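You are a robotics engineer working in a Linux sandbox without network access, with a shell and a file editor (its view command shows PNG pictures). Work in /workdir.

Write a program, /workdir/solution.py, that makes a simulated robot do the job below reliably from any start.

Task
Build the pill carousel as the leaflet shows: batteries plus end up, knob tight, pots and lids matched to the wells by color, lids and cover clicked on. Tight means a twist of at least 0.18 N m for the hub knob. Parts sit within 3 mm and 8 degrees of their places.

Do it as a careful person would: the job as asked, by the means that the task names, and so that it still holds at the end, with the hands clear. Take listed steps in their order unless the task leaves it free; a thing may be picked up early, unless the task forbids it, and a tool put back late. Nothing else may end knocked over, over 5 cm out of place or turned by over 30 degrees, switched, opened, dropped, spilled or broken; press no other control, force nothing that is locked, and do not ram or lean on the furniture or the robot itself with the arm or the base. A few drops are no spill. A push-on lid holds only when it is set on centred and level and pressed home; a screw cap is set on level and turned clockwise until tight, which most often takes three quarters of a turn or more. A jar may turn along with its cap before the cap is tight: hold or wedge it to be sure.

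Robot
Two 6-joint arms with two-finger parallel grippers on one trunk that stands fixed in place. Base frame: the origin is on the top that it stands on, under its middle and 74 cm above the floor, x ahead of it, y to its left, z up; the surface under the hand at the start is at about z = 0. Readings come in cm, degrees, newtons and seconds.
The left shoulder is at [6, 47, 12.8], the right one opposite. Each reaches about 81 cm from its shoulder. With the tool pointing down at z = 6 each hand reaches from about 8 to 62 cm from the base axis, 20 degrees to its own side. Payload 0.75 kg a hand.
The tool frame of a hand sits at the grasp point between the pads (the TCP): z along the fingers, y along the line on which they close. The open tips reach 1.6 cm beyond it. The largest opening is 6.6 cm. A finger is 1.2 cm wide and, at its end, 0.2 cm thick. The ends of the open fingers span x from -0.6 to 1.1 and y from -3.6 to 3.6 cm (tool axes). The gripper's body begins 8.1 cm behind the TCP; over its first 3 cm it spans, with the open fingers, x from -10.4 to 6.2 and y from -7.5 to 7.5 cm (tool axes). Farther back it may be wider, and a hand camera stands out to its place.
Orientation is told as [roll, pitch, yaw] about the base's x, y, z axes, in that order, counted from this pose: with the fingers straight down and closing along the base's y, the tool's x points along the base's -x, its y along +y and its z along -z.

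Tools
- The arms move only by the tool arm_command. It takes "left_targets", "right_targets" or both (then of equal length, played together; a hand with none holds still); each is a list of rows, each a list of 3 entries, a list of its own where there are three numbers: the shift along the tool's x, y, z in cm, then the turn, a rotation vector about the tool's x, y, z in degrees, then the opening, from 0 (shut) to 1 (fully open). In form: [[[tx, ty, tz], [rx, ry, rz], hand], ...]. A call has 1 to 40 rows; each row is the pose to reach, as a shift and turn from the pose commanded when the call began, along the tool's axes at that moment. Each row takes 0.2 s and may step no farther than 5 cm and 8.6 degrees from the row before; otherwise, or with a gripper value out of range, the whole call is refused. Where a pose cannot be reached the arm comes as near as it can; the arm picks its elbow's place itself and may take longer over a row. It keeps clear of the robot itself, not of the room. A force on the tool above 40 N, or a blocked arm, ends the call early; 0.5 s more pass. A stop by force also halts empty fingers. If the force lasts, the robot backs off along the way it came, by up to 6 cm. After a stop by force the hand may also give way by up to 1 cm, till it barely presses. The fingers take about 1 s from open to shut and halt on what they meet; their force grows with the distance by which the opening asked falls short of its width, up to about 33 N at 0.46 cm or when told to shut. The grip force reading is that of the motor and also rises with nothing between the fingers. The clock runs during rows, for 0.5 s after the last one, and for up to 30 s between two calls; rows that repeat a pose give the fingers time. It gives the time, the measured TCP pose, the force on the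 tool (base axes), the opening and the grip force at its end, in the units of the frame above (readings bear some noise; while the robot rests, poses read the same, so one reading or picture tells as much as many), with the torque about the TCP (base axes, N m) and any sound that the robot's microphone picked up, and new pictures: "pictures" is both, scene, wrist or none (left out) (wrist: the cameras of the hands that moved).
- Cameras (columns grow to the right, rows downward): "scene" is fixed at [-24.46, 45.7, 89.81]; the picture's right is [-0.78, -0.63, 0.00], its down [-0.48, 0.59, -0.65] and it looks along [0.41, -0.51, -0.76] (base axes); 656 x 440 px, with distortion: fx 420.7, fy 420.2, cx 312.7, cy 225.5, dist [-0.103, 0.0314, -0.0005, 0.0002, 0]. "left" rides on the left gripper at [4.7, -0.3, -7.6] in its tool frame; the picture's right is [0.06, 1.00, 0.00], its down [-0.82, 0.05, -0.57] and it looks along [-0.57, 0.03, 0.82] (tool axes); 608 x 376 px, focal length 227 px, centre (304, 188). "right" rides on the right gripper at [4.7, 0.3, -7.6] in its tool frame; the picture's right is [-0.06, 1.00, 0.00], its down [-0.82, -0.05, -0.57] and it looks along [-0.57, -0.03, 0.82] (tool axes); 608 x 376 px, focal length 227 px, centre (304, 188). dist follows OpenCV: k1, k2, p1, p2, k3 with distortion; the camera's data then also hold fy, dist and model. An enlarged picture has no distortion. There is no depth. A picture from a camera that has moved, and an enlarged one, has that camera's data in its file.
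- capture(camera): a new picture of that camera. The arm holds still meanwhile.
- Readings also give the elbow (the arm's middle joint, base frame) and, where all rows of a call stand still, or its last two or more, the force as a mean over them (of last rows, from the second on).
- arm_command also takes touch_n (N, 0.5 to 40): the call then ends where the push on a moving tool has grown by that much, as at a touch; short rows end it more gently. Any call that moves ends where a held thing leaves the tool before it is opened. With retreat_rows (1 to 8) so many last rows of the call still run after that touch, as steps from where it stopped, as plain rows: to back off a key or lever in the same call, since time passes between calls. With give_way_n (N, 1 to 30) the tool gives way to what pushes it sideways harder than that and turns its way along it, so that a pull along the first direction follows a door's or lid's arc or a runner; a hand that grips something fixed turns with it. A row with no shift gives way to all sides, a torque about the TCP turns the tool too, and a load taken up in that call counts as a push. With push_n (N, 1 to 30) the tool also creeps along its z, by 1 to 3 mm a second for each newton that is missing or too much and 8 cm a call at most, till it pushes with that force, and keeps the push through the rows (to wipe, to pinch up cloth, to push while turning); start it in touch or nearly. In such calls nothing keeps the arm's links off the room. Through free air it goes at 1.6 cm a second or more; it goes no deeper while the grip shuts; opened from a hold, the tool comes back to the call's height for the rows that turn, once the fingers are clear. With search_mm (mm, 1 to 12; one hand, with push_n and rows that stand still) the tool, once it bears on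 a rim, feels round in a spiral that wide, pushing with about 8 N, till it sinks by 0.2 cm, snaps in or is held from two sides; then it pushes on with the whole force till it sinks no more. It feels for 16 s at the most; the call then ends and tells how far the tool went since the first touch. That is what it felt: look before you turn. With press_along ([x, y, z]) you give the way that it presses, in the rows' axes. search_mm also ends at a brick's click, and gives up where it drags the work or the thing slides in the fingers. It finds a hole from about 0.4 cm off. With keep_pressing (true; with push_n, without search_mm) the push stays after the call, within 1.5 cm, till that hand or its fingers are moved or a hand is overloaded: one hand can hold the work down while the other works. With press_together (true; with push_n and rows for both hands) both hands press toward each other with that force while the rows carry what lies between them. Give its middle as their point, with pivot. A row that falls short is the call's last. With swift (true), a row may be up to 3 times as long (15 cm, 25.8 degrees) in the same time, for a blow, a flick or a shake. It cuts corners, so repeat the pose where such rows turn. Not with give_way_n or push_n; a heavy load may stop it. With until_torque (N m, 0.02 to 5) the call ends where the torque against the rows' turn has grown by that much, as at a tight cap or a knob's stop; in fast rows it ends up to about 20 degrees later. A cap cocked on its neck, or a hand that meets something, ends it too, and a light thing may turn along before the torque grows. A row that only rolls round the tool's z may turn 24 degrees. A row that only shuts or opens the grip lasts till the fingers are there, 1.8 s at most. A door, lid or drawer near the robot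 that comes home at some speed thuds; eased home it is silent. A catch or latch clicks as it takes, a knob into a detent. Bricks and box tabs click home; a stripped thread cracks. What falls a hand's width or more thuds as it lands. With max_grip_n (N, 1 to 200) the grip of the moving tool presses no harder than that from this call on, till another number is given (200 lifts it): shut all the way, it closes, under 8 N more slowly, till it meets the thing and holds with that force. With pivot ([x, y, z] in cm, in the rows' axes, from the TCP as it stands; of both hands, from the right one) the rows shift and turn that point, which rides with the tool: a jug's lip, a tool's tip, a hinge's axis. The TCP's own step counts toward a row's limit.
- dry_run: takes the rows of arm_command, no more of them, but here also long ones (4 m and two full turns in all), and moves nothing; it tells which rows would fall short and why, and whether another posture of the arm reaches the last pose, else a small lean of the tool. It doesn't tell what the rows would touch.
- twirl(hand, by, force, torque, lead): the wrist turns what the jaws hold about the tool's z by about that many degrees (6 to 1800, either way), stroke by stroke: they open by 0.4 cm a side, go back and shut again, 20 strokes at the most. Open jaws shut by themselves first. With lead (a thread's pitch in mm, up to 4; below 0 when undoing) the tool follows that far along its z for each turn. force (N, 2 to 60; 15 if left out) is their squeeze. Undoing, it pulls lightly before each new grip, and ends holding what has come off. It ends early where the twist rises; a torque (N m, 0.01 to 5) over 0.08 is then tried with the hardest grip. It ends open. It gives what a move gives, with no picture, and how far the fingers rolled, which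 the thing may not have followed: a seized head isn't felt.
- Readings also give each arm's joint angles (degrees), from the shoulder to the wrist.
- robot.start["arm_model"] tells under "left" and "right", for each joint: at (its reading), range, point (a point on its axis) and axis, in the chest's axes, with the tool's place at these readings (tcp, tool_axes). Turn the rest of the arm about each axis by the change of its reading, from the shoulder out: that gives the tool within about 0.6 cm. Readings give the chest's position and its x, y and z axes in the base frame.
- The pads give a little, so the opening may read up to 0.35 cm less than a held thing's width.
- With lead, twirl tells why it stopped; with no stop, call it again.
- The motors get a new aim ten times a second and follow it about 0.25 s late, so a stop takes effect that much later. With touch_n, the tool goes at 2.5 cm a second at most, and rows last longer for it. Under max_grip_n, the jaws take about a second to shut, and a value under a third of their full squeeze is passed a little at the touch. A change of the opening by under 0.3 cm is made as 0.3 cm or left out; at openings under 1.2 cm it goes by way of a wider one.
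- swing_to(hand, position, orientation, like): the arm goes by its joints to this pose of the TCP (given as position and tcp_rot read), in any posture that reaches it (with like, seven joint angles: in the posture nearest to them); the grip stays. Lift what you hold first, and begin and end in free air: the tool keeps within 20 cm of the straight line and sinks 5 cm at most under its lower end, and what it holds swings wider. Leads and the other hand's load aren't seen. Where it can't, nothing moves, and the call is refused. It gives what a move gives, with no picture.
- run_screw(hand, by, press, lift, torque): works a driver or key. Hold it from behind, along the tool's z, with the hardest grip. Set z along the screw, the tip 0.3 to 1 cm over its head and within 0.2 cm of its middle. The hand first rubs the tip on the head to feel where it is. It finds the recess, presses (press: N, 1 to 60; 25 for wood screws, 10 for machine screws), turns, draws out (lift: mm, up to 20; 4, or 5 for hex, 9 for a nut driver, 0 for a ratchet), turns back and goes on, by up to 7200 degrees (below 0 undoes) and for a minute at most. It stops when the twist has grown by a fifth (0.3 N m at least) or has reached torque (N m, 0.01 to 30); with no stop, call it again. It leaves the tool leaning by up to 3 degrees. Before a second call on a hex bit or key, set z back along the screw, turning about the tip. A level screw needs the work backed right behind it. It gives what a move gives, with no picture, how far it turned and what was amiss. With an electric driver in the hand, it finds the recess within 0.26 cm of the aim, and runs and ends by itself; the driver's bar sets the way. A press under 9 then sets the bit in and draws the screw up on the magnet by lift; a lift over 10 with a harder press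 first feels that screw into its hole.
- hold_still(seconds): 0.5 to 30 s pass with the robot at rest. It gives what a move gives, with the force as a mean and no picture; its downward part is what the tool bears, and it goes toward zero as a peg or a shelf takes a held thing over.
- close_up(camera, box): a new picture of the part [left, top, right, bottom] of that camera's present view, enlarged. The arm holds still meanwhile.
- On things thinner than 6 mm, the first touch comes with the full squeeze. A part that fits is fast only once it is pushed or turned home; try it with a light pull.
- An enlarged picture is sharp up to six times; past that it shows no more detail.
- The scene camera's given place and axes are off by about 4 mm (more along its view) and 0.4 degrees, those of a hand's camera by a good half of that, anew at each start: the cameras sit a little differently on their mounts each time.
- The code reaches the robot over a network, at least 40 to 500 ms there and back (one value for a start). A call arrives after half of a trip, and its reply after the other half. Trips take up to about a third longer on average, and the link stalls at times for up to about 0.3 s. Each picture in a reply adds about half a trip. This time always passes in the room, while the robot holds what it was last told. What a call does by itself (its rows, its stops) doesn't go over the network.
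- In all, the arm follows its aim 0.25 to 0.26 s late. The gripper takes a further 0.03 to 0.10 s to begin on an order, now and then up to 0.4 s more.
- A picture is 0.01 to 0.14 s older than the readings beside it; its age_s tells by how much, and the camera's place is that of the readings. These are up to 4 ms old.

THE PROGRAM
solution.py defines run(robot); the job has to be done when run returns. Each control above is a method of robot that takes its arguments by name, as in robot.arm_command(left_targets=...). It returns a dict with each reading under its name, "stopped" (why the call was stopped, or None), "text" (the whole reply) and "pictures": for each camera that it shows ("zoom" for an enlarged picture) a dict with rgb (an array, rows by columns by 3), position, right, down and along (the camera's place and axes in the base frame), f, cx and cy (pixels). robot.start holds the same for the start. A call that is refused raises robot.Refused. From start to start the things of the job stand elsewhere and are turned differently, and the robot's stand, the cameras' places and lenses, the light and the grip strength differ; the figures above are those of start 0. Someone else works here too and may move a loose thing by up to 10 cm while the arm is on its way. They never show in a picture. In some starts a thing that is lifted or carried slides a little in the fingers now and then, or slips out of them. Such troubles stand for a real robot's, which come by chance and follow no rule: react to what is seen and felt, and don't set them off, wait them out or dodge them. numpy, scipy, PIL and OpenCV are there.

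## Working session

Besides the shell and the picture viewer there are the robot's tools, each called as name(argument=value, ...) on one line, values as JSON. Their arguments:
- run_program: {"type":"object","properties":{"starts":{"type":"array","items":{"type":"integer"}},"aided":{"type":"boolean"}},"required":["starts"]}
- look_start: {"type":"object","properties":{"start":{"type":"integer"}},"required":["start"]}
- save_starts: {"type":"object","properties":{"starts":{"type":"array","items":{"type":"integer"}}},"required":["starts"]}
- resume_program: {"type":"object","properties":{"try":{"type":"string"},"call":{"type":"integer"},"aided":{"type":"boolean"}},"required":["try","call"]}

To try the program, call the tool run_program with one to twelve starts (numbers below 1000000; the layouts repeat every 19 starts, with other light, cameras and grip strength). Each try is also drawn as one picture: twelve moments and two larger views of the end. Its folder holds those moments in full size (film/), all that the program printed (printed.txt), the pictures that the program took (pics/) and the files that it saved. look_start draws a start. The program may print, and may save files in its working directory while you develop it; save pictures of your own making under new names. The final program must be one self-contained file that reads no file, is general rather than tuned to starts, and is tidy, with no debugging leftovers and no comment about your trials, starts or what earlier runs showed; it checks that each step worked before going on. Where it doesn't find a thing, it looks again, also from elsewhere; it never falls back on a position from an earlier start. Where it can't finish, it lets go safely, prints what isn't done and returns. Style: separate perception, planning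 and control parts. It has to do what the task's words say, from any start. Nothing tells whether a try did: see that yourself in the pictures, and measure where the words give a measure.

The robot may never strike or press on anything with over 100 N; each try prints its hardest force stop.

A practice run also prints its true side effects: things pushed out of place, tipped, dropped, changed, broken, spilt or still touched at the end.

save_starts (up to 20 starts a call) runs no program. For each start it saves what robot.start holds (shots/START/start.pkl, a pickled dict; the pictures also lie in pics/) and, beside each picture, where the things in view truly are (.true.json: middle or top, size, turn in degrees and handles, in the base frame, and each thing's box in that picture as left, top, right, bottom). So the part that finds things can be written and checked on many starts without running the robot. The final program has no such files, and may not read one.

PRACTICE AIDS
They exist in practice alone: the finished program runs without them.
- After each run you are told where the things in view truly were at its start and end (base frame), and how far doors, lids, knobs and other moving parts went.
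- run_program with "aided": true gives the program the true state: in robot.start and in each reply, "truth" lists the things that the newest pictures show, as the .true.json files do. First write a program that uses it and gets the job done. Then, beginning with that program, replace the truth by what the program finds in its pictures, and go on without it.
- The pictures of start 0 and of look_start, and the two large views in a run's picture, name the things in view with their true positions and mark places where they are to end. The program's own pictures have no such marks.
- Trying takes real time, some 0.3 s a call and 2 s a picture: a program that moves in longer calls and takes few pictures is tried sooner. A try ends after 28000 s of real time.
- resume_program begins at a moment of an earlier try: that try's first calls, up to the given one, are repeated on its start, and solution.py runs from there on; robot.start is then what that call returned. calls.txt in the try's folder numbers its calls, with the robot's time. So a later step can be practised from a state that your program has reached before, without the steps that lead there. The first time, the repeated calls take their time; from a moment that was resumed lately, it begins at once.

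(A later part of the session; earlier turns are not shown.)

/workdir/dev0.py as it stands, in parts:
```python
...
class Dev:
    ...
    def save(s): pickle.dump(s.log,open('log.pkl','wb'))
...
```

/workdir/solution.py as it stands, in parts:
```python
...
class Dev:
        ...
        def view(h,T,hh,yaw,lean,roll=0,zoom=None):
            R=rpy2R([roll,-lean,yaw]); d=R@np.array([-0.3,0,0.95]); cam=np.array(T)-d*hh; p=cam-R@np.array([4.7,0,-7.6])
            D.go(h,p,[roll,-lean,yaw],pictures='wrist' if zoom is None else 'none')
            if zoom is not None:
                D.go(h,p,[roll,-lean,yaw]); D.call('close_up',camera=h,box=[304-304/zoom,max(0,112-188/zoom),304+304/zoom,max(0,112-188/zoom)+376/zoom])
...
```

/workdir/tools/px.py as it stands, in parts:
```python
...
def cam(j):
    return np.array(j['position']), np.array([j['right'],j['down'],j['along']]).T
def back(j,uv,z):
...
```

View /workdir/view/a.png

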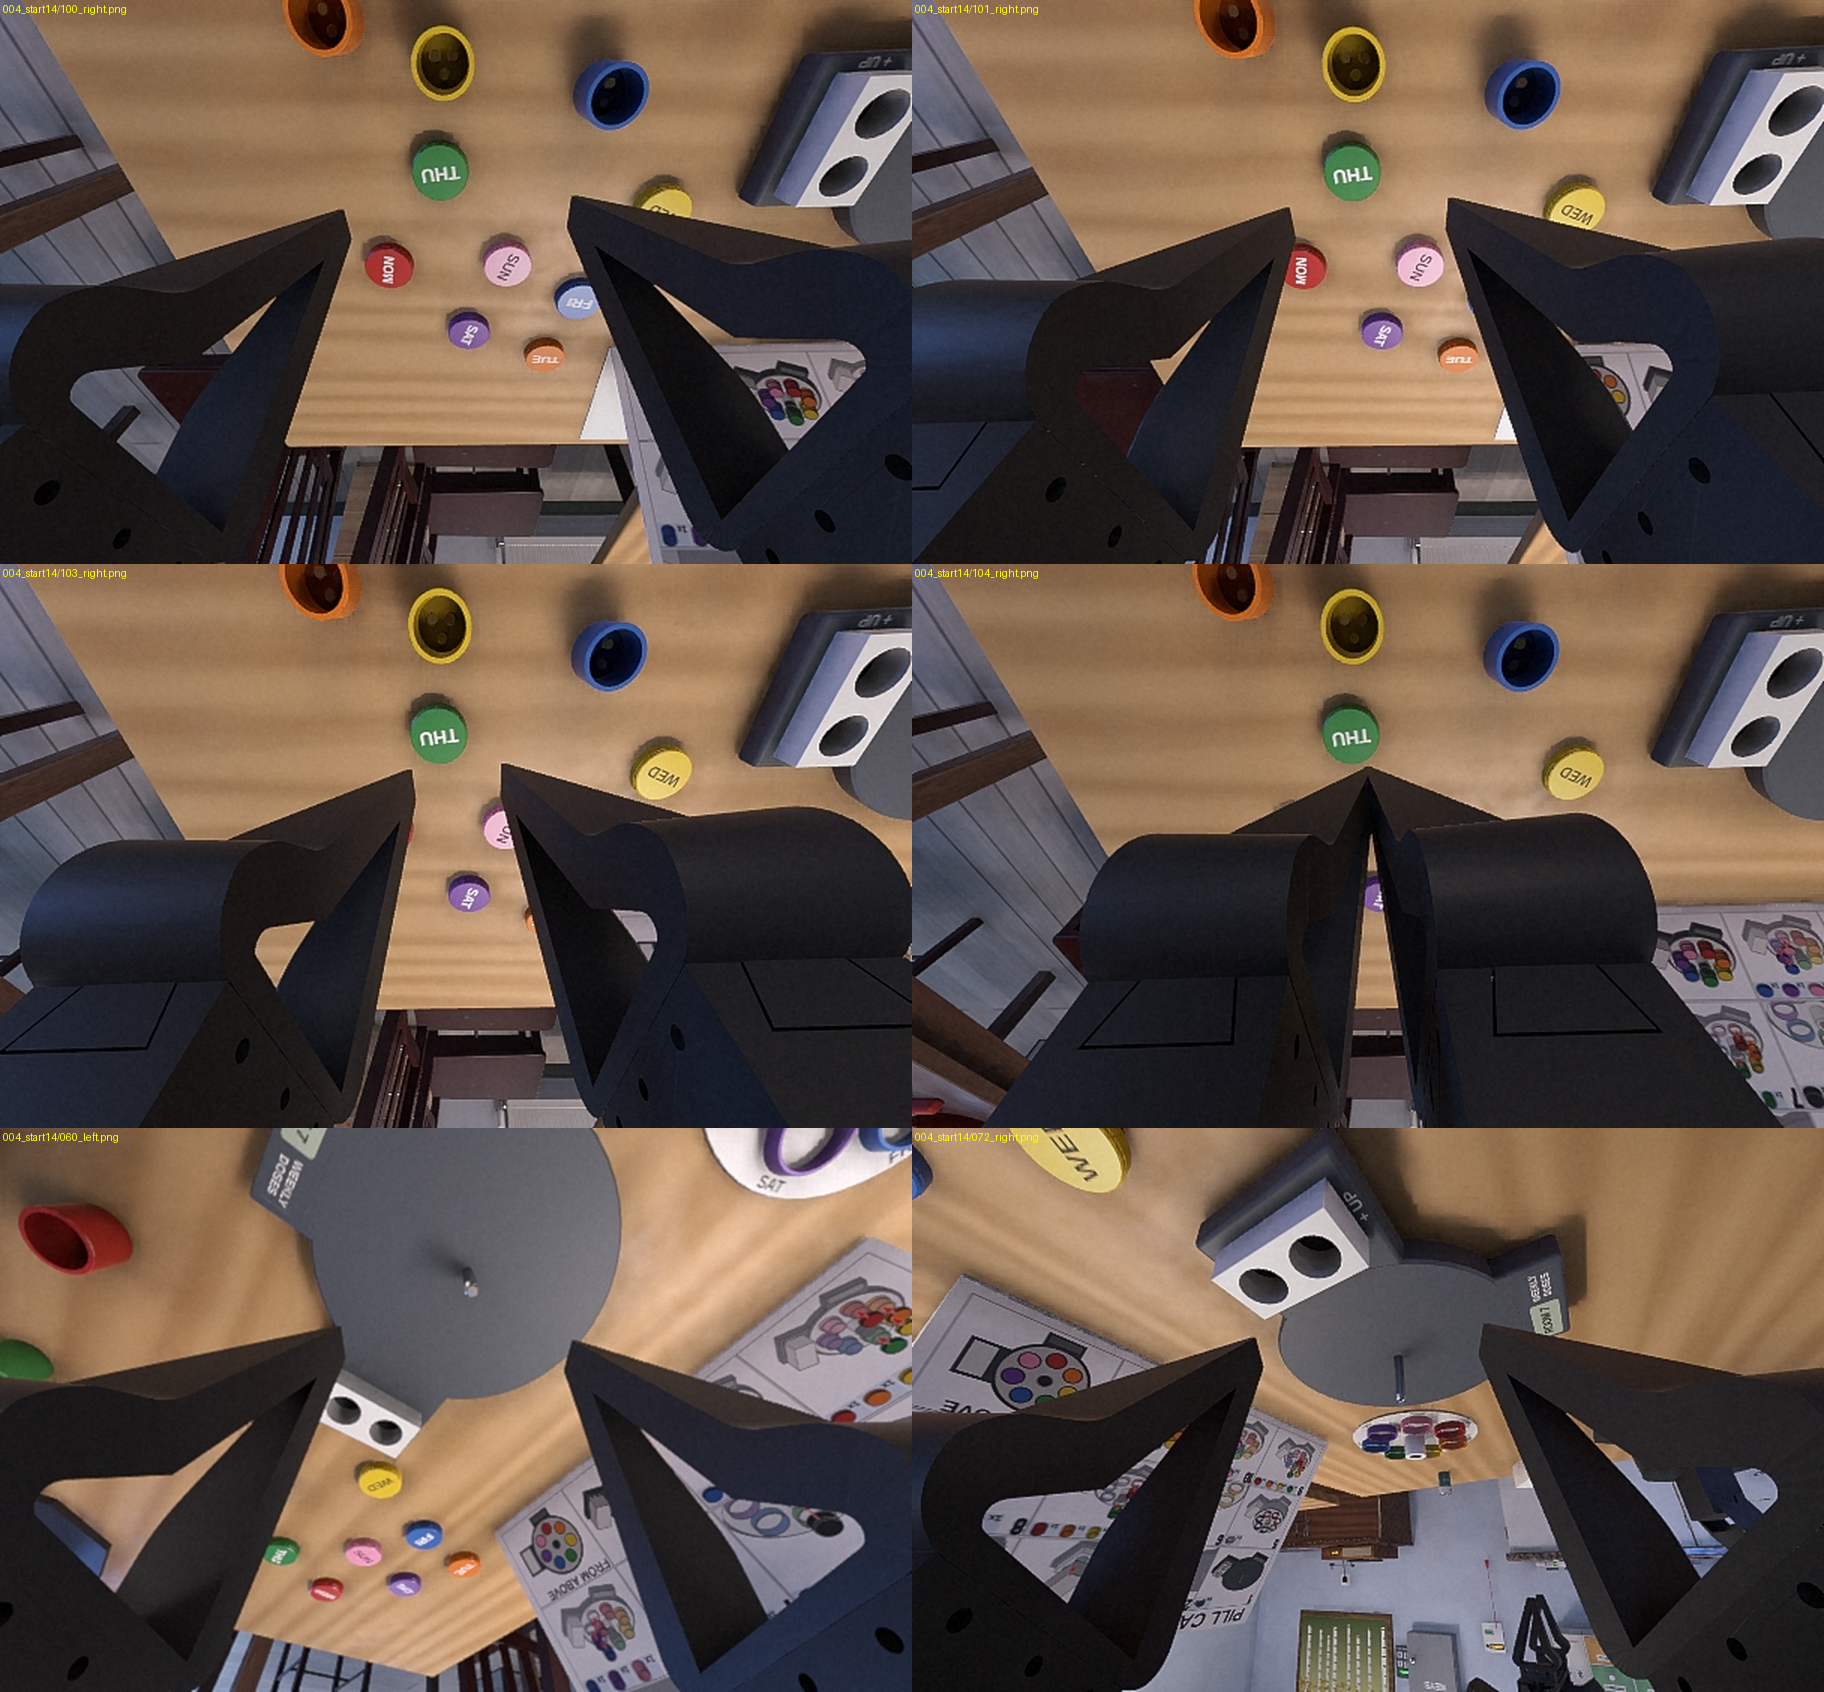

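```bash
cd /workdir; mkdir -p src; cat > src/a_geometry.py <<'EOF'
import itertools
import math

import cv2
import numpy as np
from scipy.spatial.transform import Rotation

# ======================================================================================
# Geometry. Lengths are in cm, angles in degrees, poses are 4 x 4 matrices.
# ======================================================================================

UP = np.array([0.0, 0.0, 1.0])
TOOL_DOWN = np.diag([-1.0, 1.0, -1.0])


def pose(rotation=None, position=None):
    matrix = np.eye(4)
    if rotation is not None:
        matrix[:3, :3] = rotation
    if position is not None:
        matrix[:3, 3] = position
    return matrix


def inverse(frame):
    return pose(frame[:3, :3].T, -frame[:3, :3].T @ frame[:3, 3])


def carry(frame, points):
    return np.asarray(points, float) @ frame[:3, :3].T + frame[:3, 3]


def turn(vector):
    return Rotation.from_rotvec(vector, degrees=True).as_matrix()


def turn_vector(rotation):
    return Rotation.from_matrix(rotation).as_rotvec(degrees=True)


def turn_between(a, b):
    """The smallest rotation that takes direction a to direction b."""
    axis = np.cross(a, b)
    size = np.linalg.norm(axis)
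    if size < 1e-9:
        return np.eye(3) if a @ b > 0 else turn([180, 0, 0])
    return turn(axis / size * math.degrees(math.atan2(size, a @ b)))


def standing(x, y, z=0.0, yaw=0.0):
    return pose(turn([0, 0, yaw]), [x, y, z])


def shifted(frame, shift):
    return pose(frame[:3, :3], frame[:3, 3] + shift)


def heading(vector):
    return math.degrees(math.atan2(vector[1], vector[0]))


def yaw_of(frame):
    return heading(frame[:3, 0])


def tilt_of(frame):
    return angle_between(frame[:3, 2], UP)


def angle_between(a, b):
    return math.degrees(math.atan2(np.linalg.norm(np.cross(a, b)), np.dot(a, b)))


def wrap(angle, period=360.0):
    return (angle + period / 2) % period - period / 2


def unit(vector):
    return vector / np.linalg.norm(vector, axis=-1, keepdims=True)


def distance(a, b):
    """How far apart two poses are, seen from above."""
    return float(np.linalg.norm(a[:2, 3] - b[:2, 3]))


class Shape:
    """A part as upright tubes and boxes, with the edges that show in a picture."""

    def __init__(self):
        self.rings, self.walls, self.lines, self.tubes, self.boxes = [], [], [], [], []

    def ring(self, radius, z, at=(0, 0)):
        self.rings.append((*at, radius, z))
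        return self

    def wall(self, radius, low, high, at=(0, 0)):
        self.walls.append((*at, radius, low, high))
        return self

    def line(self, a, b):
        self.lines.append((np.array(a, float), np.array(b, float)))
        return self

    def solid_tube(self, inner, outer, low, high, at=(0, 0)):
        self.tubes.append((*at, inner, outer, low, high))
        return self

    def solid_box(self, low, high):
        self.boxes.append((np.array(low, float), np.array(high, float)))
        return self

    def tube(self, inner, outer, low, high, at=(0, 0)):
        self.solid_tube(inner, outer, low, high, at).wall(outer, low, high, at)
        self.ring(outer, low, at).ring(outer, high, at)
        return self.ring(inner, high, at) if inner else self

    def box(self, low, high):
        corners = list(itertools.product(*zip(low, high)))
        for a, b in itertools.combinations(corners, 2):
            if sum(i != j for i, j in zip(a, b)) == 1:
                self.line(a, b)
        return self.solid_box(low, high)

    def edges(self, eye, step):
        """Points along the edges, about a step apart, and the edges' directions there."""
        points, directions = [], []
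        for x, y, radius, z in self.rings:
            a = np.linspace(0, 2 * np.pi, max(12, int(2 * np.pi * radius / step)), endpoint=False)
            points.append(np.c_[x + radius * np.cos(a), y + radius * np.sin(a), np.full(len(a), z)])
            directions.append(np.c_[-np.sin(a), np.cos(a), np.zeros(len(a))])
        lines = list(self.lines)
        for x, y, radius, low, high in self.walls:
            away = math.hypot(eye[0] - x, eye[1] - y)
            for side in (-1, 1) if away > 1.3 * radius else ():
                a = math.atan2(eye[1] - y, eye[0] - x) + side * math.acos(radius / away)
                foot = np.array([x + radius * math.cos(a), y + radius * math.sin(a), 0])
                lines.append((foot + low * UP, foot + high * UP))
        for a, b in lines:
            count = max(1, int(np.linalg.norm(b - a) / step))
            points.append(a + np.outer((np.arange(count) + 0.5) / count, b - a))
            directions.append(np.tile(unit(b - a), (count, 1)))
        return np.vstack(points), np.vstack(directions)

    def hides(self, points, eye, margin=-0.02):
        """Which points the solids, grown by the margin, hide from the eye."""
        rays = eye - points
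        rays[np.abs(rays) < 1e-9] = 1e-9
        hidden = np.zeros(len(points), bool)
        for x, y, inner, outer, low, high in self.tubes:
            ends = (np.array([[low - margin], [high + margin]]) - points[:, 2]) / rays[:, 2]
            first, last = np.clip(ends.min(0), 0, 1), np.clip(ends.max(0), 0, 1)
            start, way = points[:, :2] - (x, y), rays[:, :2]
            nearest = np.clip(-(start * way).sum(1) / (way * way).sum(1), first, last)
            away = [np.linalg.norm(start + way * t[:, None], axis=1) for t in (nearest, first, last)]
            hidden |= (last > first) & (away[0] < outer + margin) & (np.maximum(away[1], away[2]) > inner - margin)
        for low, high in self.boxes:
            a, b = (low - margin - points) / rays, (high + margin - points) / rays
            hidden |= np.minimum(np.maximum(a, b).min(1), 1) > np.maximum(np.minimum(a, b).max(1), 0)
        return hidden
EOF
cat > src/c_fit.py <<'EOF'


# ======================================================================================
# Perception: fitting a shape's edges to a picture.
# ======================================================================================

class View:
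    """A picture without distortion, and the camera that took it."""

    def __init__(self, picture, camera=None):
        self.rgb = np.ascontiguousarray(picture['rgb'])
        self.f, self.centre = picture['f'], np.array([picture['cx'], picture['cy']])
        self.height, self.width = self.rgb.shape[:2]
        axes = np.array([picture['right'], picture['down'], picture['along']], float).T
        self.read_camera = pose(Rotation.from_matrix(axes).as_matrix(), picture['position'])
        self.camera = self.read_camera if camera is None else camera
        self.lab = cv2.cvtColor(self.rgb.astype(np.float32) / 255, cv2.COLOR_RGB2Lab)
        self.smooth = cv2.GaussianBlur(self.lab, (0, 0), 0.8)
        self.blockers = []
        self._edge_maps = {}

    @property
    def eye(self):
        return self.camera[:3, 3]

    def project(self, points):
        local = carry(inverse(self.camera), points)
        return self.centre + self.f * local[..., :2] / np.maximum(local[..., 2:], 0.1)

    def rays(self, pixels):
        flat = (np.asarray(pixels, float) - self.centre) / self.f
        return np.concatenate([flat, np.ones_like(flat[..., :1])], -1) @ self.camera[:3, :3].T

    def on_level(self, pixels, z):
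        rays = self.rays(pixels)
        return self.eye + rays * (z - self.eye[2]) / np.minimum(rays[..., 2:], -1e-3)

    def inside(self, pixels, border=2):
        return np.all((pixels > border) & (pixels < np.array([self.width, self.height]) - border), -1)

    def pixel_size(self, point):
        return max(carry(inverse(self.camera), point)[2], 1.0) / self.f

    def sample(self, image, pixels):
        grid = (np.asarray(pixels) - 0.5).astype(np.float32).reshape(len(pixels), -1, 2)
        values = cv2.remap(image, grid, None, cv2.INTER_LINEAR, borderMode=cv2.BORDER_REPLICATE)
        return values.reshape(*np.shape(pixels)[:-1], *image.shape[2:])

    def shows(self, points, others=()):
        """Which points lie in the picture and behind none of the (shape, pose) pairs."""
        seen = self.inside(self.project(points))
        for shape, frame in itertools.chain(self.blockers, others):
            if seen.any():
                back = inverse(frame)
                seen[seen] = ~shape.hides(carry(back, points[seen]), carry(back, self.eye), 0.08)
        return seen

    def edge_maps(self, scale):
        """For each of eight directions, how strong an edge runs that way within `scale` pixels."""
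        if scale not in self._edge_maps:
            small = cv2.resize(self.lab, None, fx=1 / scale, fy=1 / scale, interpolation=cv2.INTER_AREA)
            small = cv2.GaussianBlur(small, (0, 0), 0.6)
            gx, gy = (cv2.Sobel(small, cv2.CV_32F, *order) / 8 for order in ((1, 0), (0, 1)))
            xx, yy, xy = (gx * gx).sum(2), (gy * gy).sum(2), (gx * gy).sum(2)
            power = np.sqrt((xx - yy) ** 2 + 4 * xy ** 2)
            normal = 0.5 * np.arctan2(2 * xy, xx - yy)
            strength = power / (power + 9)
            maps = [strength * np.exp(4 * (np.cos(2 * (normal - k * np.pi / 8)) - 1)) for k in range(8)]
            maps = [cv2.GaussianBlur(m.astype(np.float32), (0, 0), 0.7) for m in maps]
            maps = [m - 0.7 * cv2.blur(m, (11, 11)) for m in maps]
            self._edge_maps[scale] = np.pad(np.array(maps), ((0, 0), (1, 1), (1, 1)))
        return self._edge_maps[scale]


class Fit:
    """A pose, the share of the shape's visible edges that the picture bears out, and the pose's information."""

    def __init__(self, frame, support=0.0, count=0, information=None):
        self.pose, self.support, self.count, self.information = frame, support, count, information


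def visible_edges(view, shape, frame, others=(), spacing=4.0):
    """The shape's edge points that the view shows, their pixels and the edges' normals in the picture."""
    eye = carry(inverse(frame), view.eye)
    local, along = shape.edges(eye, max(spacing * view.pixel_size(frame[:3, 3]), 0.05))
    keep = ~shape.hides(local, eye)
    keep[keep] = view.shows(carry(frame, local[keep]), others)
    local, along = local[keep], along[keep]
    pixels = view.project(carry(frame, local))
    tangents = unit(view.project(carry(frame, local + 0.01 * along)) - pixels + 1e-12)
    return local, pixels, np.c_[-tangents[:, 1], tangents[:, 0]]


def edge_candidates(view, pixels, normals, reach):
    """Along each normal: where edges of that direction lie and how much each one counts."""
    steps = np.arange(-reach - 1, reach + 1.01, 0.5)
    line = pixels[:, None] + steps[None, :, None] * normals[:, None]
    aside = np.c_[normals[:, 1], -normals[:, 0]][:, None]
    left, middle, right = (view.sample(view.smooth, line + k * aside) for k in (-1.2, 0, 1.2))
    profile = (left + middle + right) / 3
    across = np.linalg.norm(profile[:, 2:] - profile[:, :-2], axis=2)
    along = np.linalg.norm(right - left, axis=2)[:, 1:-1] / 2.4
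    before, peak, after = across[:, :-2], across[:, 1:-1], across[:, 2:]
    is_edge = (peak > before) & (peak >= after) & (peak > 1.0) & (along[:, 1:-1] < 0.5 * peak + 0.3)
    offsets = steps[2:-2] + 0.25 * (before - after) / np.minimum(before - 2 * peak + after, -1e-6)
    return np.where(is_edge, offsets, 0), is_edge * peak ** 2 / (peak ** 2 + 6)


def refine(view, shape, frame, slack, others=(), reach=5.0, prior=None):
    """Pull the shape's edges onto the picture's.

    `slack` holds the standard deviations (three turns, three shifts, base axes) of the pose about `prior`.
    """
    prior = frame if prior is None else prior
    stiffness = np.diag(1 / np.square(slack))
    support, count, information = 0.0, 0, np.zeros((6, 6))
    for width in np.geomspace(reach / 2, 0.6, 6):
        local, pixels, normals = visible_edges(view, shape, frame, others)
        count = len(local)
        if count < 10:
            return Fit(frame)
        offsets, weights = edge_candidates(view, pixels, normals, math.ceil(3 * width))
        for _ in range(3):
            points = carry(frame, local)
            now = view.project(points)
            misses = offsets - ((now - pixels) * normals).sum(1)[:, None]
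            likely = weights * np.exp(-0.5 * (misses / width) ** 2)
            total = likely.sum(1)
            miss = (likely * misses).sum(1) / np.maximum(total, 1e-9)
            trust = weights.max(1) * total / (total + 0.15)
            pull = np.stack([((view.project(points + 1e-3 * axis) - now) * normals).sum(1) for axis in np.eye(3)], 1) / 1e-3
            jacobian = np.c_[np.radians(np.cross(points - frame[:3, 3], pull)), pull]
            information = jacobian.T @ (jacobian * trust[:, None]) / (1 + width) ** 2
            strain = np.r_[turn_vector(frame[:3, :3] @ prior[:3, :3].T), frame[:3, 3] - prior[:3, 3]]
            step = np.linalg.solve(information + stiffness,
                                   jacobian.T @ (trust * miss) / (1 + width) ** 2 - stiffness @ strain)
            frame = pose(turn(step[:3]) @ frame[:3, :3], frame[:3, 3] + step[3:])
        support = float((weights * np.exp(-0.5 * (misses / 0.9) ** 2)).max(1).mean())
    return Fit(frame, support, count, information)


def sweep(view, shape, frame, radius, others=(), keep=3):
    """The best matches of the shape within `radius` cm of its pose, across the line of sight."""
    middle = frame[:3, 3]
    sight = unit(middle - view.eye)
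    span = np.linalg.norm(middle - view.eye)
    pixel = view.pixel_size(middle)
    scale = int(np.clip(round(radius / pixel / 25), 1, 4))
    local, pixels, normals = visible_edges(view, shape, frame, others, 2.5 * scale)
    if len(local) < 10:
        return []
    chosen = np.linspace(0, len(local) - 1, min(len(local), 250)).astype(int)
    bins = np.round(np.arctan2(normals[chosen, 1], normals[chosen, 0]) * 8 / np.pi).astype(int) % 8
    side = unit(np.cross(view.camera[:3, 1], sight))
    steps = np.arange(-radius, radius + 1e-6, scale * pixel)
    grid = np.stack(np.meshgrid(steps, steps), -1).reshape(-1, 2)
    swings = turn(np.degrees(grid / span) @ np.array([side, np.cross(sight, side)]))
    seen = (view.camera[:3, :3].T @ swings).astype(np.float32) @ (carry(frame, local[chosen]) - view.eye).T.astype(np.float32)
    maps = view.edge_maps(scale)
    columns, rows = (np.clip((view.centre[k] + view.f * seen[:, k] / np.maximum(seen[:, 2], 0.1)) / scale + 1,
                             0, maps.shape[2 - k] - 1).astype(int) for k in (0, 1))
    scores = maps[bins, rows, columns].mean(1).reshape(len(steps), len(steps))
    peaks = np.flatnonzero(scores >= cv2.dilate(scores, np.ones((5, 5))))
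    best = peaks[np.argsort(-scores.flat[peaks])[:keep]]
    return [(scores.flat[k], pose(swings[k] @ frame[:3, :3], view.eye + swings[k] @ (middle - view.eye)), scale)
            for k in best]
EOF
cat > tools/dev.py <<'EOF'
import sys, json, glob, pickle, os
import numpy as np, cv2
from PIL import Image
np.set_printoptions(precision=2,suppress=True,linewidth=170)
def loadpic(path):
    path=path.replace('.png','').replace('.json','')
    j=json.load(open(path+'.json')); j['rgb']=np.array(Image.open(path+'.png').convert('RGB')); return j
def src(*names):
    return '\n'.join(open(f).read() for f in sorted(glob.glob('/workdir/src/*.py')) if not names or os.path.basename(f)[0] in names)
def draw(view,items,sc=2,others=()):
    im=cv2.resize(view.rgb,None,fx=sc,fy=sc,interpolation=cv2.INTER_CUBIC)
    cols=[(0,255,0),(255,0,255),(0,255,255),(255,255,0),(255,0,0)]
    for k,(shape,frame) in enumerate(items):
        _,px,_=G['visible_edges'](view,shape,frame,others)
        for u,v in px: cv2.circle(im,(int((u*sc-.5)*16),int((v*sc-.5)*16)),12,cols[k%5],-1,cv2.LINE_AA,4)
    return im
def label(im,t,y=14):
    im=np.ascontiguousarray(im); cv2.putText(im,t,(3,y),0,.45,(0,0,0),3); cv2.putText(im,t,(3,y),0,.45,(255,255,0),1); return im
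def mont(ims,cols,out='/workdir/view/a.png'):
    h=max(i.shape[0] for i in ims); w=max(i.shape[1] for i in ims); rows=-(-len(ims)//cols)
    M=np.zeros((rows*h,cols*w,3),np.uint8)
    for k,i in enumerate(ims): M[k//cols*h:k//cols*h+i.shape[0],k%cols*w:k%cols*w+i.shape[1]]=i
    Image.fromarray(M).save(out)
G={}
def use(ns,*names):
    exec(compile(src(*names),'src','exec'),G); ns.update({k:v for k,v in G.items() if not k.startswith('__')})
EOF
cat > tools/fingers.py <<'EOF'
from dev import *
use(globals(),'a','c')
L=pickle.load(open('/workdir/runs/004_start14/log.pkl','rb'))
gaps=[l[2]['right_finger_gap'] for l in L[-4:]]; print(gaps)
r=L[-1][2]; T=pose(Rotation.from_euler('xyz',r['right_tcp_rot'],degrees=True).as_matrix()@TOOL_DOWN,r['right_position'])
v=View(loadpic('/workdir/runs/004_start14/pics/104_right')); C=inverse(T)@v.camera; print(C)
v.camera=C
off=[(0,0),(912,0),(0,564),(912,564)]
pts={'tip near L':[(343,210),(1289,208),(411,770),(1366,767)],'tip near R':[(572,196),(1448,198),(502,764),(1370,767)],
'tip far L':[(351,238),(1295,236),(415,797),None],'tip far R':[(567,228),(1446,230),(501,793),None],
'inner top L':[(323,262),(1275,260),(401,822),None],'inner top R':[(595,246),(1463,248),(517,817),None],
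'inner bot L':[(223,531),(1194,528),(342,1093),None],'inner bot R':[(721,519),(1567,521),(594,1086),None],
'junction L':[(130,283),(1110,280),(230,838),(1228,833)],'junction R':[(800,250),None,(675,818),(1490,818)],
'far base R':[(700,548),(1570,550),(597,1117),None],'drum L':[None,None,(110,842),(1165,835)]}
for k,P in pts.items():
    s=-1 if k.endswith('L') else 1; A=[];b=[]
    for g,o,p in zip(gaps,off,P):
        if p is None: continue
        d=unit(v.rays((np.array(p)-o)/1.5)); M=np.eye(3)-np.outer(d,d); A.append(M); b.append(M@(v.eye-[0,s*g/2,0]))
    x=np.linalg.lstsq(np.vstack(A),np.concatenate(b),rcond=None); print(k,x[0],np.sqrt(x[1]))
EOF
cd tools; python3 fingers.py
```

```text
[6.61, 4.59, 2.6, 0.0]
[[-0.06 -0.82 -0.57  4.66]
 [ 1.   -0.05 -0.03  0.3 ]
 [-0.   -0.58  0.82 -7.54]
 [ 0.    0.    0.    1.  ]]
tip near L [0.8  0.02 1.97] [0.03]
tip near R [0.81 0.12 1.97] [0.02]
tip far L [-0.1   0.05  1.92] [0.03]
tip far R [-0.14  0.09  1.9 ] [0.07]
inner top L [ 0.28 -0.05 -0.13] [0.02]
inner top R [0.15 0.26 0.13] [0.11]
inner bot L [-1.73 -0.66 -5.29] [0.03]
inner bot R [-1.83  0.83 -5.26] [0.02]
junction L [ 1.54 -2.36 -2.57] [0.25]
junction R [ 1.85  2.04 -3.07] [0.14]
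far base R [-3.59  1.28 -5.14] [0.15]
drum L [ 3.13 -1.58 -5.04] [0.]
```

```bash
cd /workdir; python3 - <<'EOF'
import re
s=open('src/a_geometry.py').read()
s=s.replace("from scipy.spatial.transform import Rotation","from scipy.spatial import ConvexHull\nfrom scipy.spatial.transform import Rotation")
s=s.replace("self.tubes, self.boxes = [], [], [], [], []","self.tubes, self.hulls = [], [], [], [], []")
s=s.replace('''    def solid_box(self, low, high):
        self.boxes.append((np.array(low, float), np.array(high, float)))
        return self
''','''    def solid_hull(self, corners):
        self.hulls.append(np.unique(ConvexHull(corners).equations.round(6), axis=0))
        return self

    def solid_box(self, low, high):
        return self.solid_hull(list(itertools.product(*zip(low, high))))
''')
s=s.replace('''        for low, high in self.boxes:
            a, b = (low - margin - points) / rays, (high + margin - points) / rays
            hidden |= np.minimum(np.maximum(a, b).min(1), 1) > np.maximum(np.minimum(a, b).max(1), 0)
''','''        for planes in self.hulls:
            slope = rays @ planes[:, :3].T + 1e-12
            crossing = (margin - points @ planes[:, :3].T - planes[:, 3]) / slope
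            hidden |= np.where(slope > 0, crossing, 1).min(1, initial=1) > np.where(slope < 0, crossing, 0).max(1, initial=0)
''')
s=s.replace("A part as upright tubes and boxes","A part as upright tubes and convex blocks")
open('src/a_geometry.py','w').write(s)
EOF
cat > tools/shapes0.py <<'EOF'
def fingers(gap):
    s=Shape()
    wedge=np.array([[0.9,0,1.95],[-0.2,0,1.95],[0.9,.3,1.95],[-0.2,.3,1.95],[1.9,.3,-3],[1.9,2.6,-3],[-3.7,.7,-5.1],[-3.7,2.6,-5.1],[0,.7,-6],[1.9,2.6,-6]])
    car=np.array([[x,y,z] for x,z in [(1.8,-2.9),(2.9,-3.6),(3.4,-5),(3,-6.2),(-3.7,-6.2),(-3.7,-5.1)] for y in (0.7,4.4)])
    for side in (-1,1):
        for h in (wedge,car): s.solid_hull((h+[0,gap/2,0])*[1,side,1])
    return s
WHEEL=dict(R=9.8,t=.4,rc=6.4,ri=2.0,ro=2.25,h=1.6,hi=.95,ho=1.6,H=3.6)
def wheel(d):
    s=Shape().solid_tube(d['hi'],d['R'],0,d['t']).ring(d['R'],d['t']).tube(d['hi'],d['ho'],d['t'],d['H'])
    for k in range(7):
        a=np.radians(-90-k*360/7); at=(d['rc']*np.cos(a),d['rc']*np.sin(a))
        s.tube(d['ri'],d['ro'],d['t'],d['h'],at).ring(d['ri'],d['t'],at)
    return s
def rpy(r): return Rotation.from_euler('xyz',r,degrees=True).as_matrix()@TOOL_DOWN
def getviews(run):
    L=pickle.load(open(run+'/log.pkl','rb')); files=sorted(glob.glob(run+'/pics/*.png'))[3:]; out=[]; last=L[0][2]
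    for name,k,r in L[1:]:
        if 'left_position' in r: last=r
        for cam in r['pictures']:
            f=files.pop(0); h=k.get('camera',cam)
            v=View(loadpic(f)); v.name=f.split('/')[-1][:-4]; v.hand=h
            if h!='scene':
                v.tool=pose(rpy(last[h+'_tcp_rot']),last[h+'_position']); v.q=np.array(last[h+'_joint angles']); v.gap=last[h+'_finger_gap']
                v.blockers=[(fingers(v.gap),v.tool)]
            out.append(v)
    return out
def locate(v,shape,T,rad=2.5,slack=(8,8,8,3,3,3),rolls=(0,),others=()):
    c=[]
    for roll in rolls:
        c+=sweep(v,shape,pose(turn([0,0,roll])@T[:3,:3],T[:3,3]),rad,others)
    c.sort(key=lambda x:-x[0])
    fits=[refine(v,shape,refine(v,shape,f,slack,others,reach=3*s+2).pose,slack,others,reach=3) for sc,f,s in c[:3]]
    return max(fits,key=lambda f:f.support)
EOF
cat > tools/t1.py <<'EOF'
from dev import *
use(globals(),'a','c'); exec(open('shapes0.py').read())
V=getviews('/workdir/runs/004_start14'); W=standing(40.8,33.4,0,-78); S=wheel(WHEEL); ims=[]
import time
for v in V[:21]:
    t=time.time(); f=locate(v,S,W,rolls=(-4,0,4))
    true_cam=W@inverse(f.pose)@v.camera; true_tool=true_cam@inverse(v.camera)@v.tool; E=inverse(v.tool)@true_tool
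    print(v.name,'%.2f %d %.1fs'%(f.support,f.count,time.time()-t),v.q[[0,1,3,4,5,6]],'dp',true_tool[:3,3]-v.tool[:3,3],'rot world',turn_vector(true_tool[:3,:3]@v.tool[:3,:3].T),'tool',turn_vector(E[:3,:3]),E[:3,3])
    if v.name[:3] in('002','007','016','033'): ims.append(draw(v,[(S,f.pose)],1.5))
for v in V[-4:-2]:
    px=np.stack(np.meshgrid(np.arange(608)+.5,np.arange(376)+.5),-1).reshape(-1,2); P=v.eye+v.rays(px)*30
    m=~v.shows(P); im=v.rgb.copy(); im[m.reshape(376,608),0]=140; ims.append(cv2.resize(im,None,fx=1.5,fy=1.5))
mont(ims,2)
EOF
cd tools; python3 t1.py
```

```text
002_left 0.74 910 1.4s [ 21.3   0.1 105.2   0.8  74.9   1.2] dp [0.11 0.11 0.06] rot world [1.23 0.2  2.95] tool [-1.08  0.57 -2.96] [-0.06  0.14 -0.07]
003_left 0.76 702 1.5s [21.1 -6.7 98.9  0.3 88.6  0.9] dp [0.12 0.17 0.08] rot world [1.27 0.22 3.19] tool [-1.08  0.63 -3.2 ] [-0.05  0.2  -0.09]
005_left 0.74 872 0.7s [ 21.3   0.9 105.2  -0.1  72.2   1.2] dp [0.08 0.12 0.09] rot world [1.14 0.24 2.92] tool [-1.08  0.63 -2.89] [-0.04  0.14 -0.09]
006_left 0.78 880 0.7s [ 21.6 -14.8 124.6  -0.5  56.1   1.8] dp [0.08 0.07 0.04] rot world [0.54 0.45 2.82] tool [-1.03  0.61 -2.65] [-0.06  0.09 -0.03]
007_left 0.77 800 0.7s [ 23.5 -34.2 144.6  -3.3  39.5   5.7] dp [0.03 0.01 0.02] rot world [-0.22  0.67  2.5 ] tool [-0.88  0.57 -2.37] [-0.03  0.02 -0.  ]
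009_left 0.77 817 0.7s [21.7 15.9 80.8  0.3 98.5  1.4] dp [0.13 0.18 0.13] rot world [ 1.91 -0.09  3.  ] tool [-0.97  0.58 -3.37] [-0.02  0.22 -0.14]
010_left 0.75 833 1.3s [ 36.6   1.7 101.5 -14.3  81.3  19.3] dp [0.26 0.11 0.22] rot world [ 0.93 -0.85  3.01] tool [-1.17  0.31 -3.03] [-0.21  0.24 -0.16]
011_left 0.76 828 1.0s [  5.7  -0.7 103.9  14.9  80.8 -17.1] dp [-0.02  0.06  0.01] rot world [1.55 1.3  2.79] tool [-1.02  0.96 -3.14] [ 0.04  0.04 -0.02]
013_left 0.75 889 1.1s [ 23.6   1.  103.5  -0.1  75.6  43.5] dp [0.09 0.2  0.08] rot world [1.18 0.09 2.96] tool [-1.15 -0.31 -2.96] [-0.16  0.15 -0.08]
014_left 0.76 863 1.1s [ 24.9   3.9 100.1   0.2  76.2  84.6] dp [0.09 0.21 0.08] rot world [1.17 0.09 2.93] tool [-0.66 -0.95 -2.94] [-0.23  0.03 -0.08]
016_left 0.77 873 1.2s [ 25.1   7.   95.8  -0.3  77.4 124.9] dp [0.05 0.28 0.12] rot world [1.02 0.04 2.97] tool [ 0.12 -1.01 -2.97] [-0.27 -0.1  -0.12]
017_left 0.79 898 0.8s [ 23.    8.3  94.2   0.2  77.4 152.5] dp [0.01 0.25 0.1 ] rot world [1.01 0.13 3.04] tool [ 0.55 -0.86 -3.04] [-0.19 -0.16 -0.1 ]
018_left 0.76 878 0.7s [24.7  4.9 99.  -0.1 76.  86.3] dp [0.08 0.22 0.07] rot world [1.17 0.12 2.94] tool [-0.67 -0.98 -2.93] [-0.24  0.04 -0.07]
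020_left 0.74 889 0.7s [ 21.8  -0.4 105.1   0.2  75.4   1.2] dp [0.1  0.1  0.09] rot world [1.22 0.16 2.96] tool [-1.08  0.57 -2.96] [-0.06  0.13 -0.09]
021_left 0.76 852 0.8s [ 18.8   0.  104.4   0.1  75.6 -41.4] dp [0.08 0.08 0.07] rot world [1.26 0.24 3.01] tool [-0.43  1.2  -3.01] [ 0.03  0.11 -0.07]
023_left 0.77 832 0.9s [ 17.4   3.4 100.5   0.   75.7 -82.7] dp [0.02 0.05 0.11] rot world [1.35 0.28 3.01] tool [ 0.5   1.31 -3.  ] [ 0.05  0.01 -0.11]
024_left 0.76 833 1.2s [  17.7    6.9   96.1   -0.1   77.2 -121.9] dp [-0.04  0.07  0.1 ] rot world [1.28 0.11 2.99] tool [ 1.04  0.74 -2.99] [ 0.01 -0.08 -0.1 ]
026_left 0.76 890 1.0s [  19.6    8.2   94.2   -0.1   77.7 -150.5] dp [-0.09  0.14  0.1 ] rot world [ 1.23 -0.    3.02] tool [ 1.21  0.21 -3.03] [-0.06 -0.16 -0.1 ]
027_left 0.77 871 0.8s [ 18.1   4.9  99.3  -0.2  75.9 -82.8] dp [0.04 0.05 0.08] rot world [1.35 0.26 2.96] tool [ 0.52  1.27 -2.96] [ 0.06  0.03 -0.08]
029_left 0.75 847 0.9s [ 20.9  -0.5 104.9  -0.2  75.5   1.3] dp [0.08 0.11 0.08] rot world [1.21 0.17 3.  ] tool [-1.09  0.58 -3.  ] [-0.04  0.13 -0.08]
033_zoom 0.69 1531 1.5s [ 21.5   6.7 108.    0.1  65.5   1.4] dp [0.11 0.08 0.08] rot world [1.16 0.26 2.79] tool [-0.99  0.64 -2.79] [-0.07  0.11 -0.08]
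```

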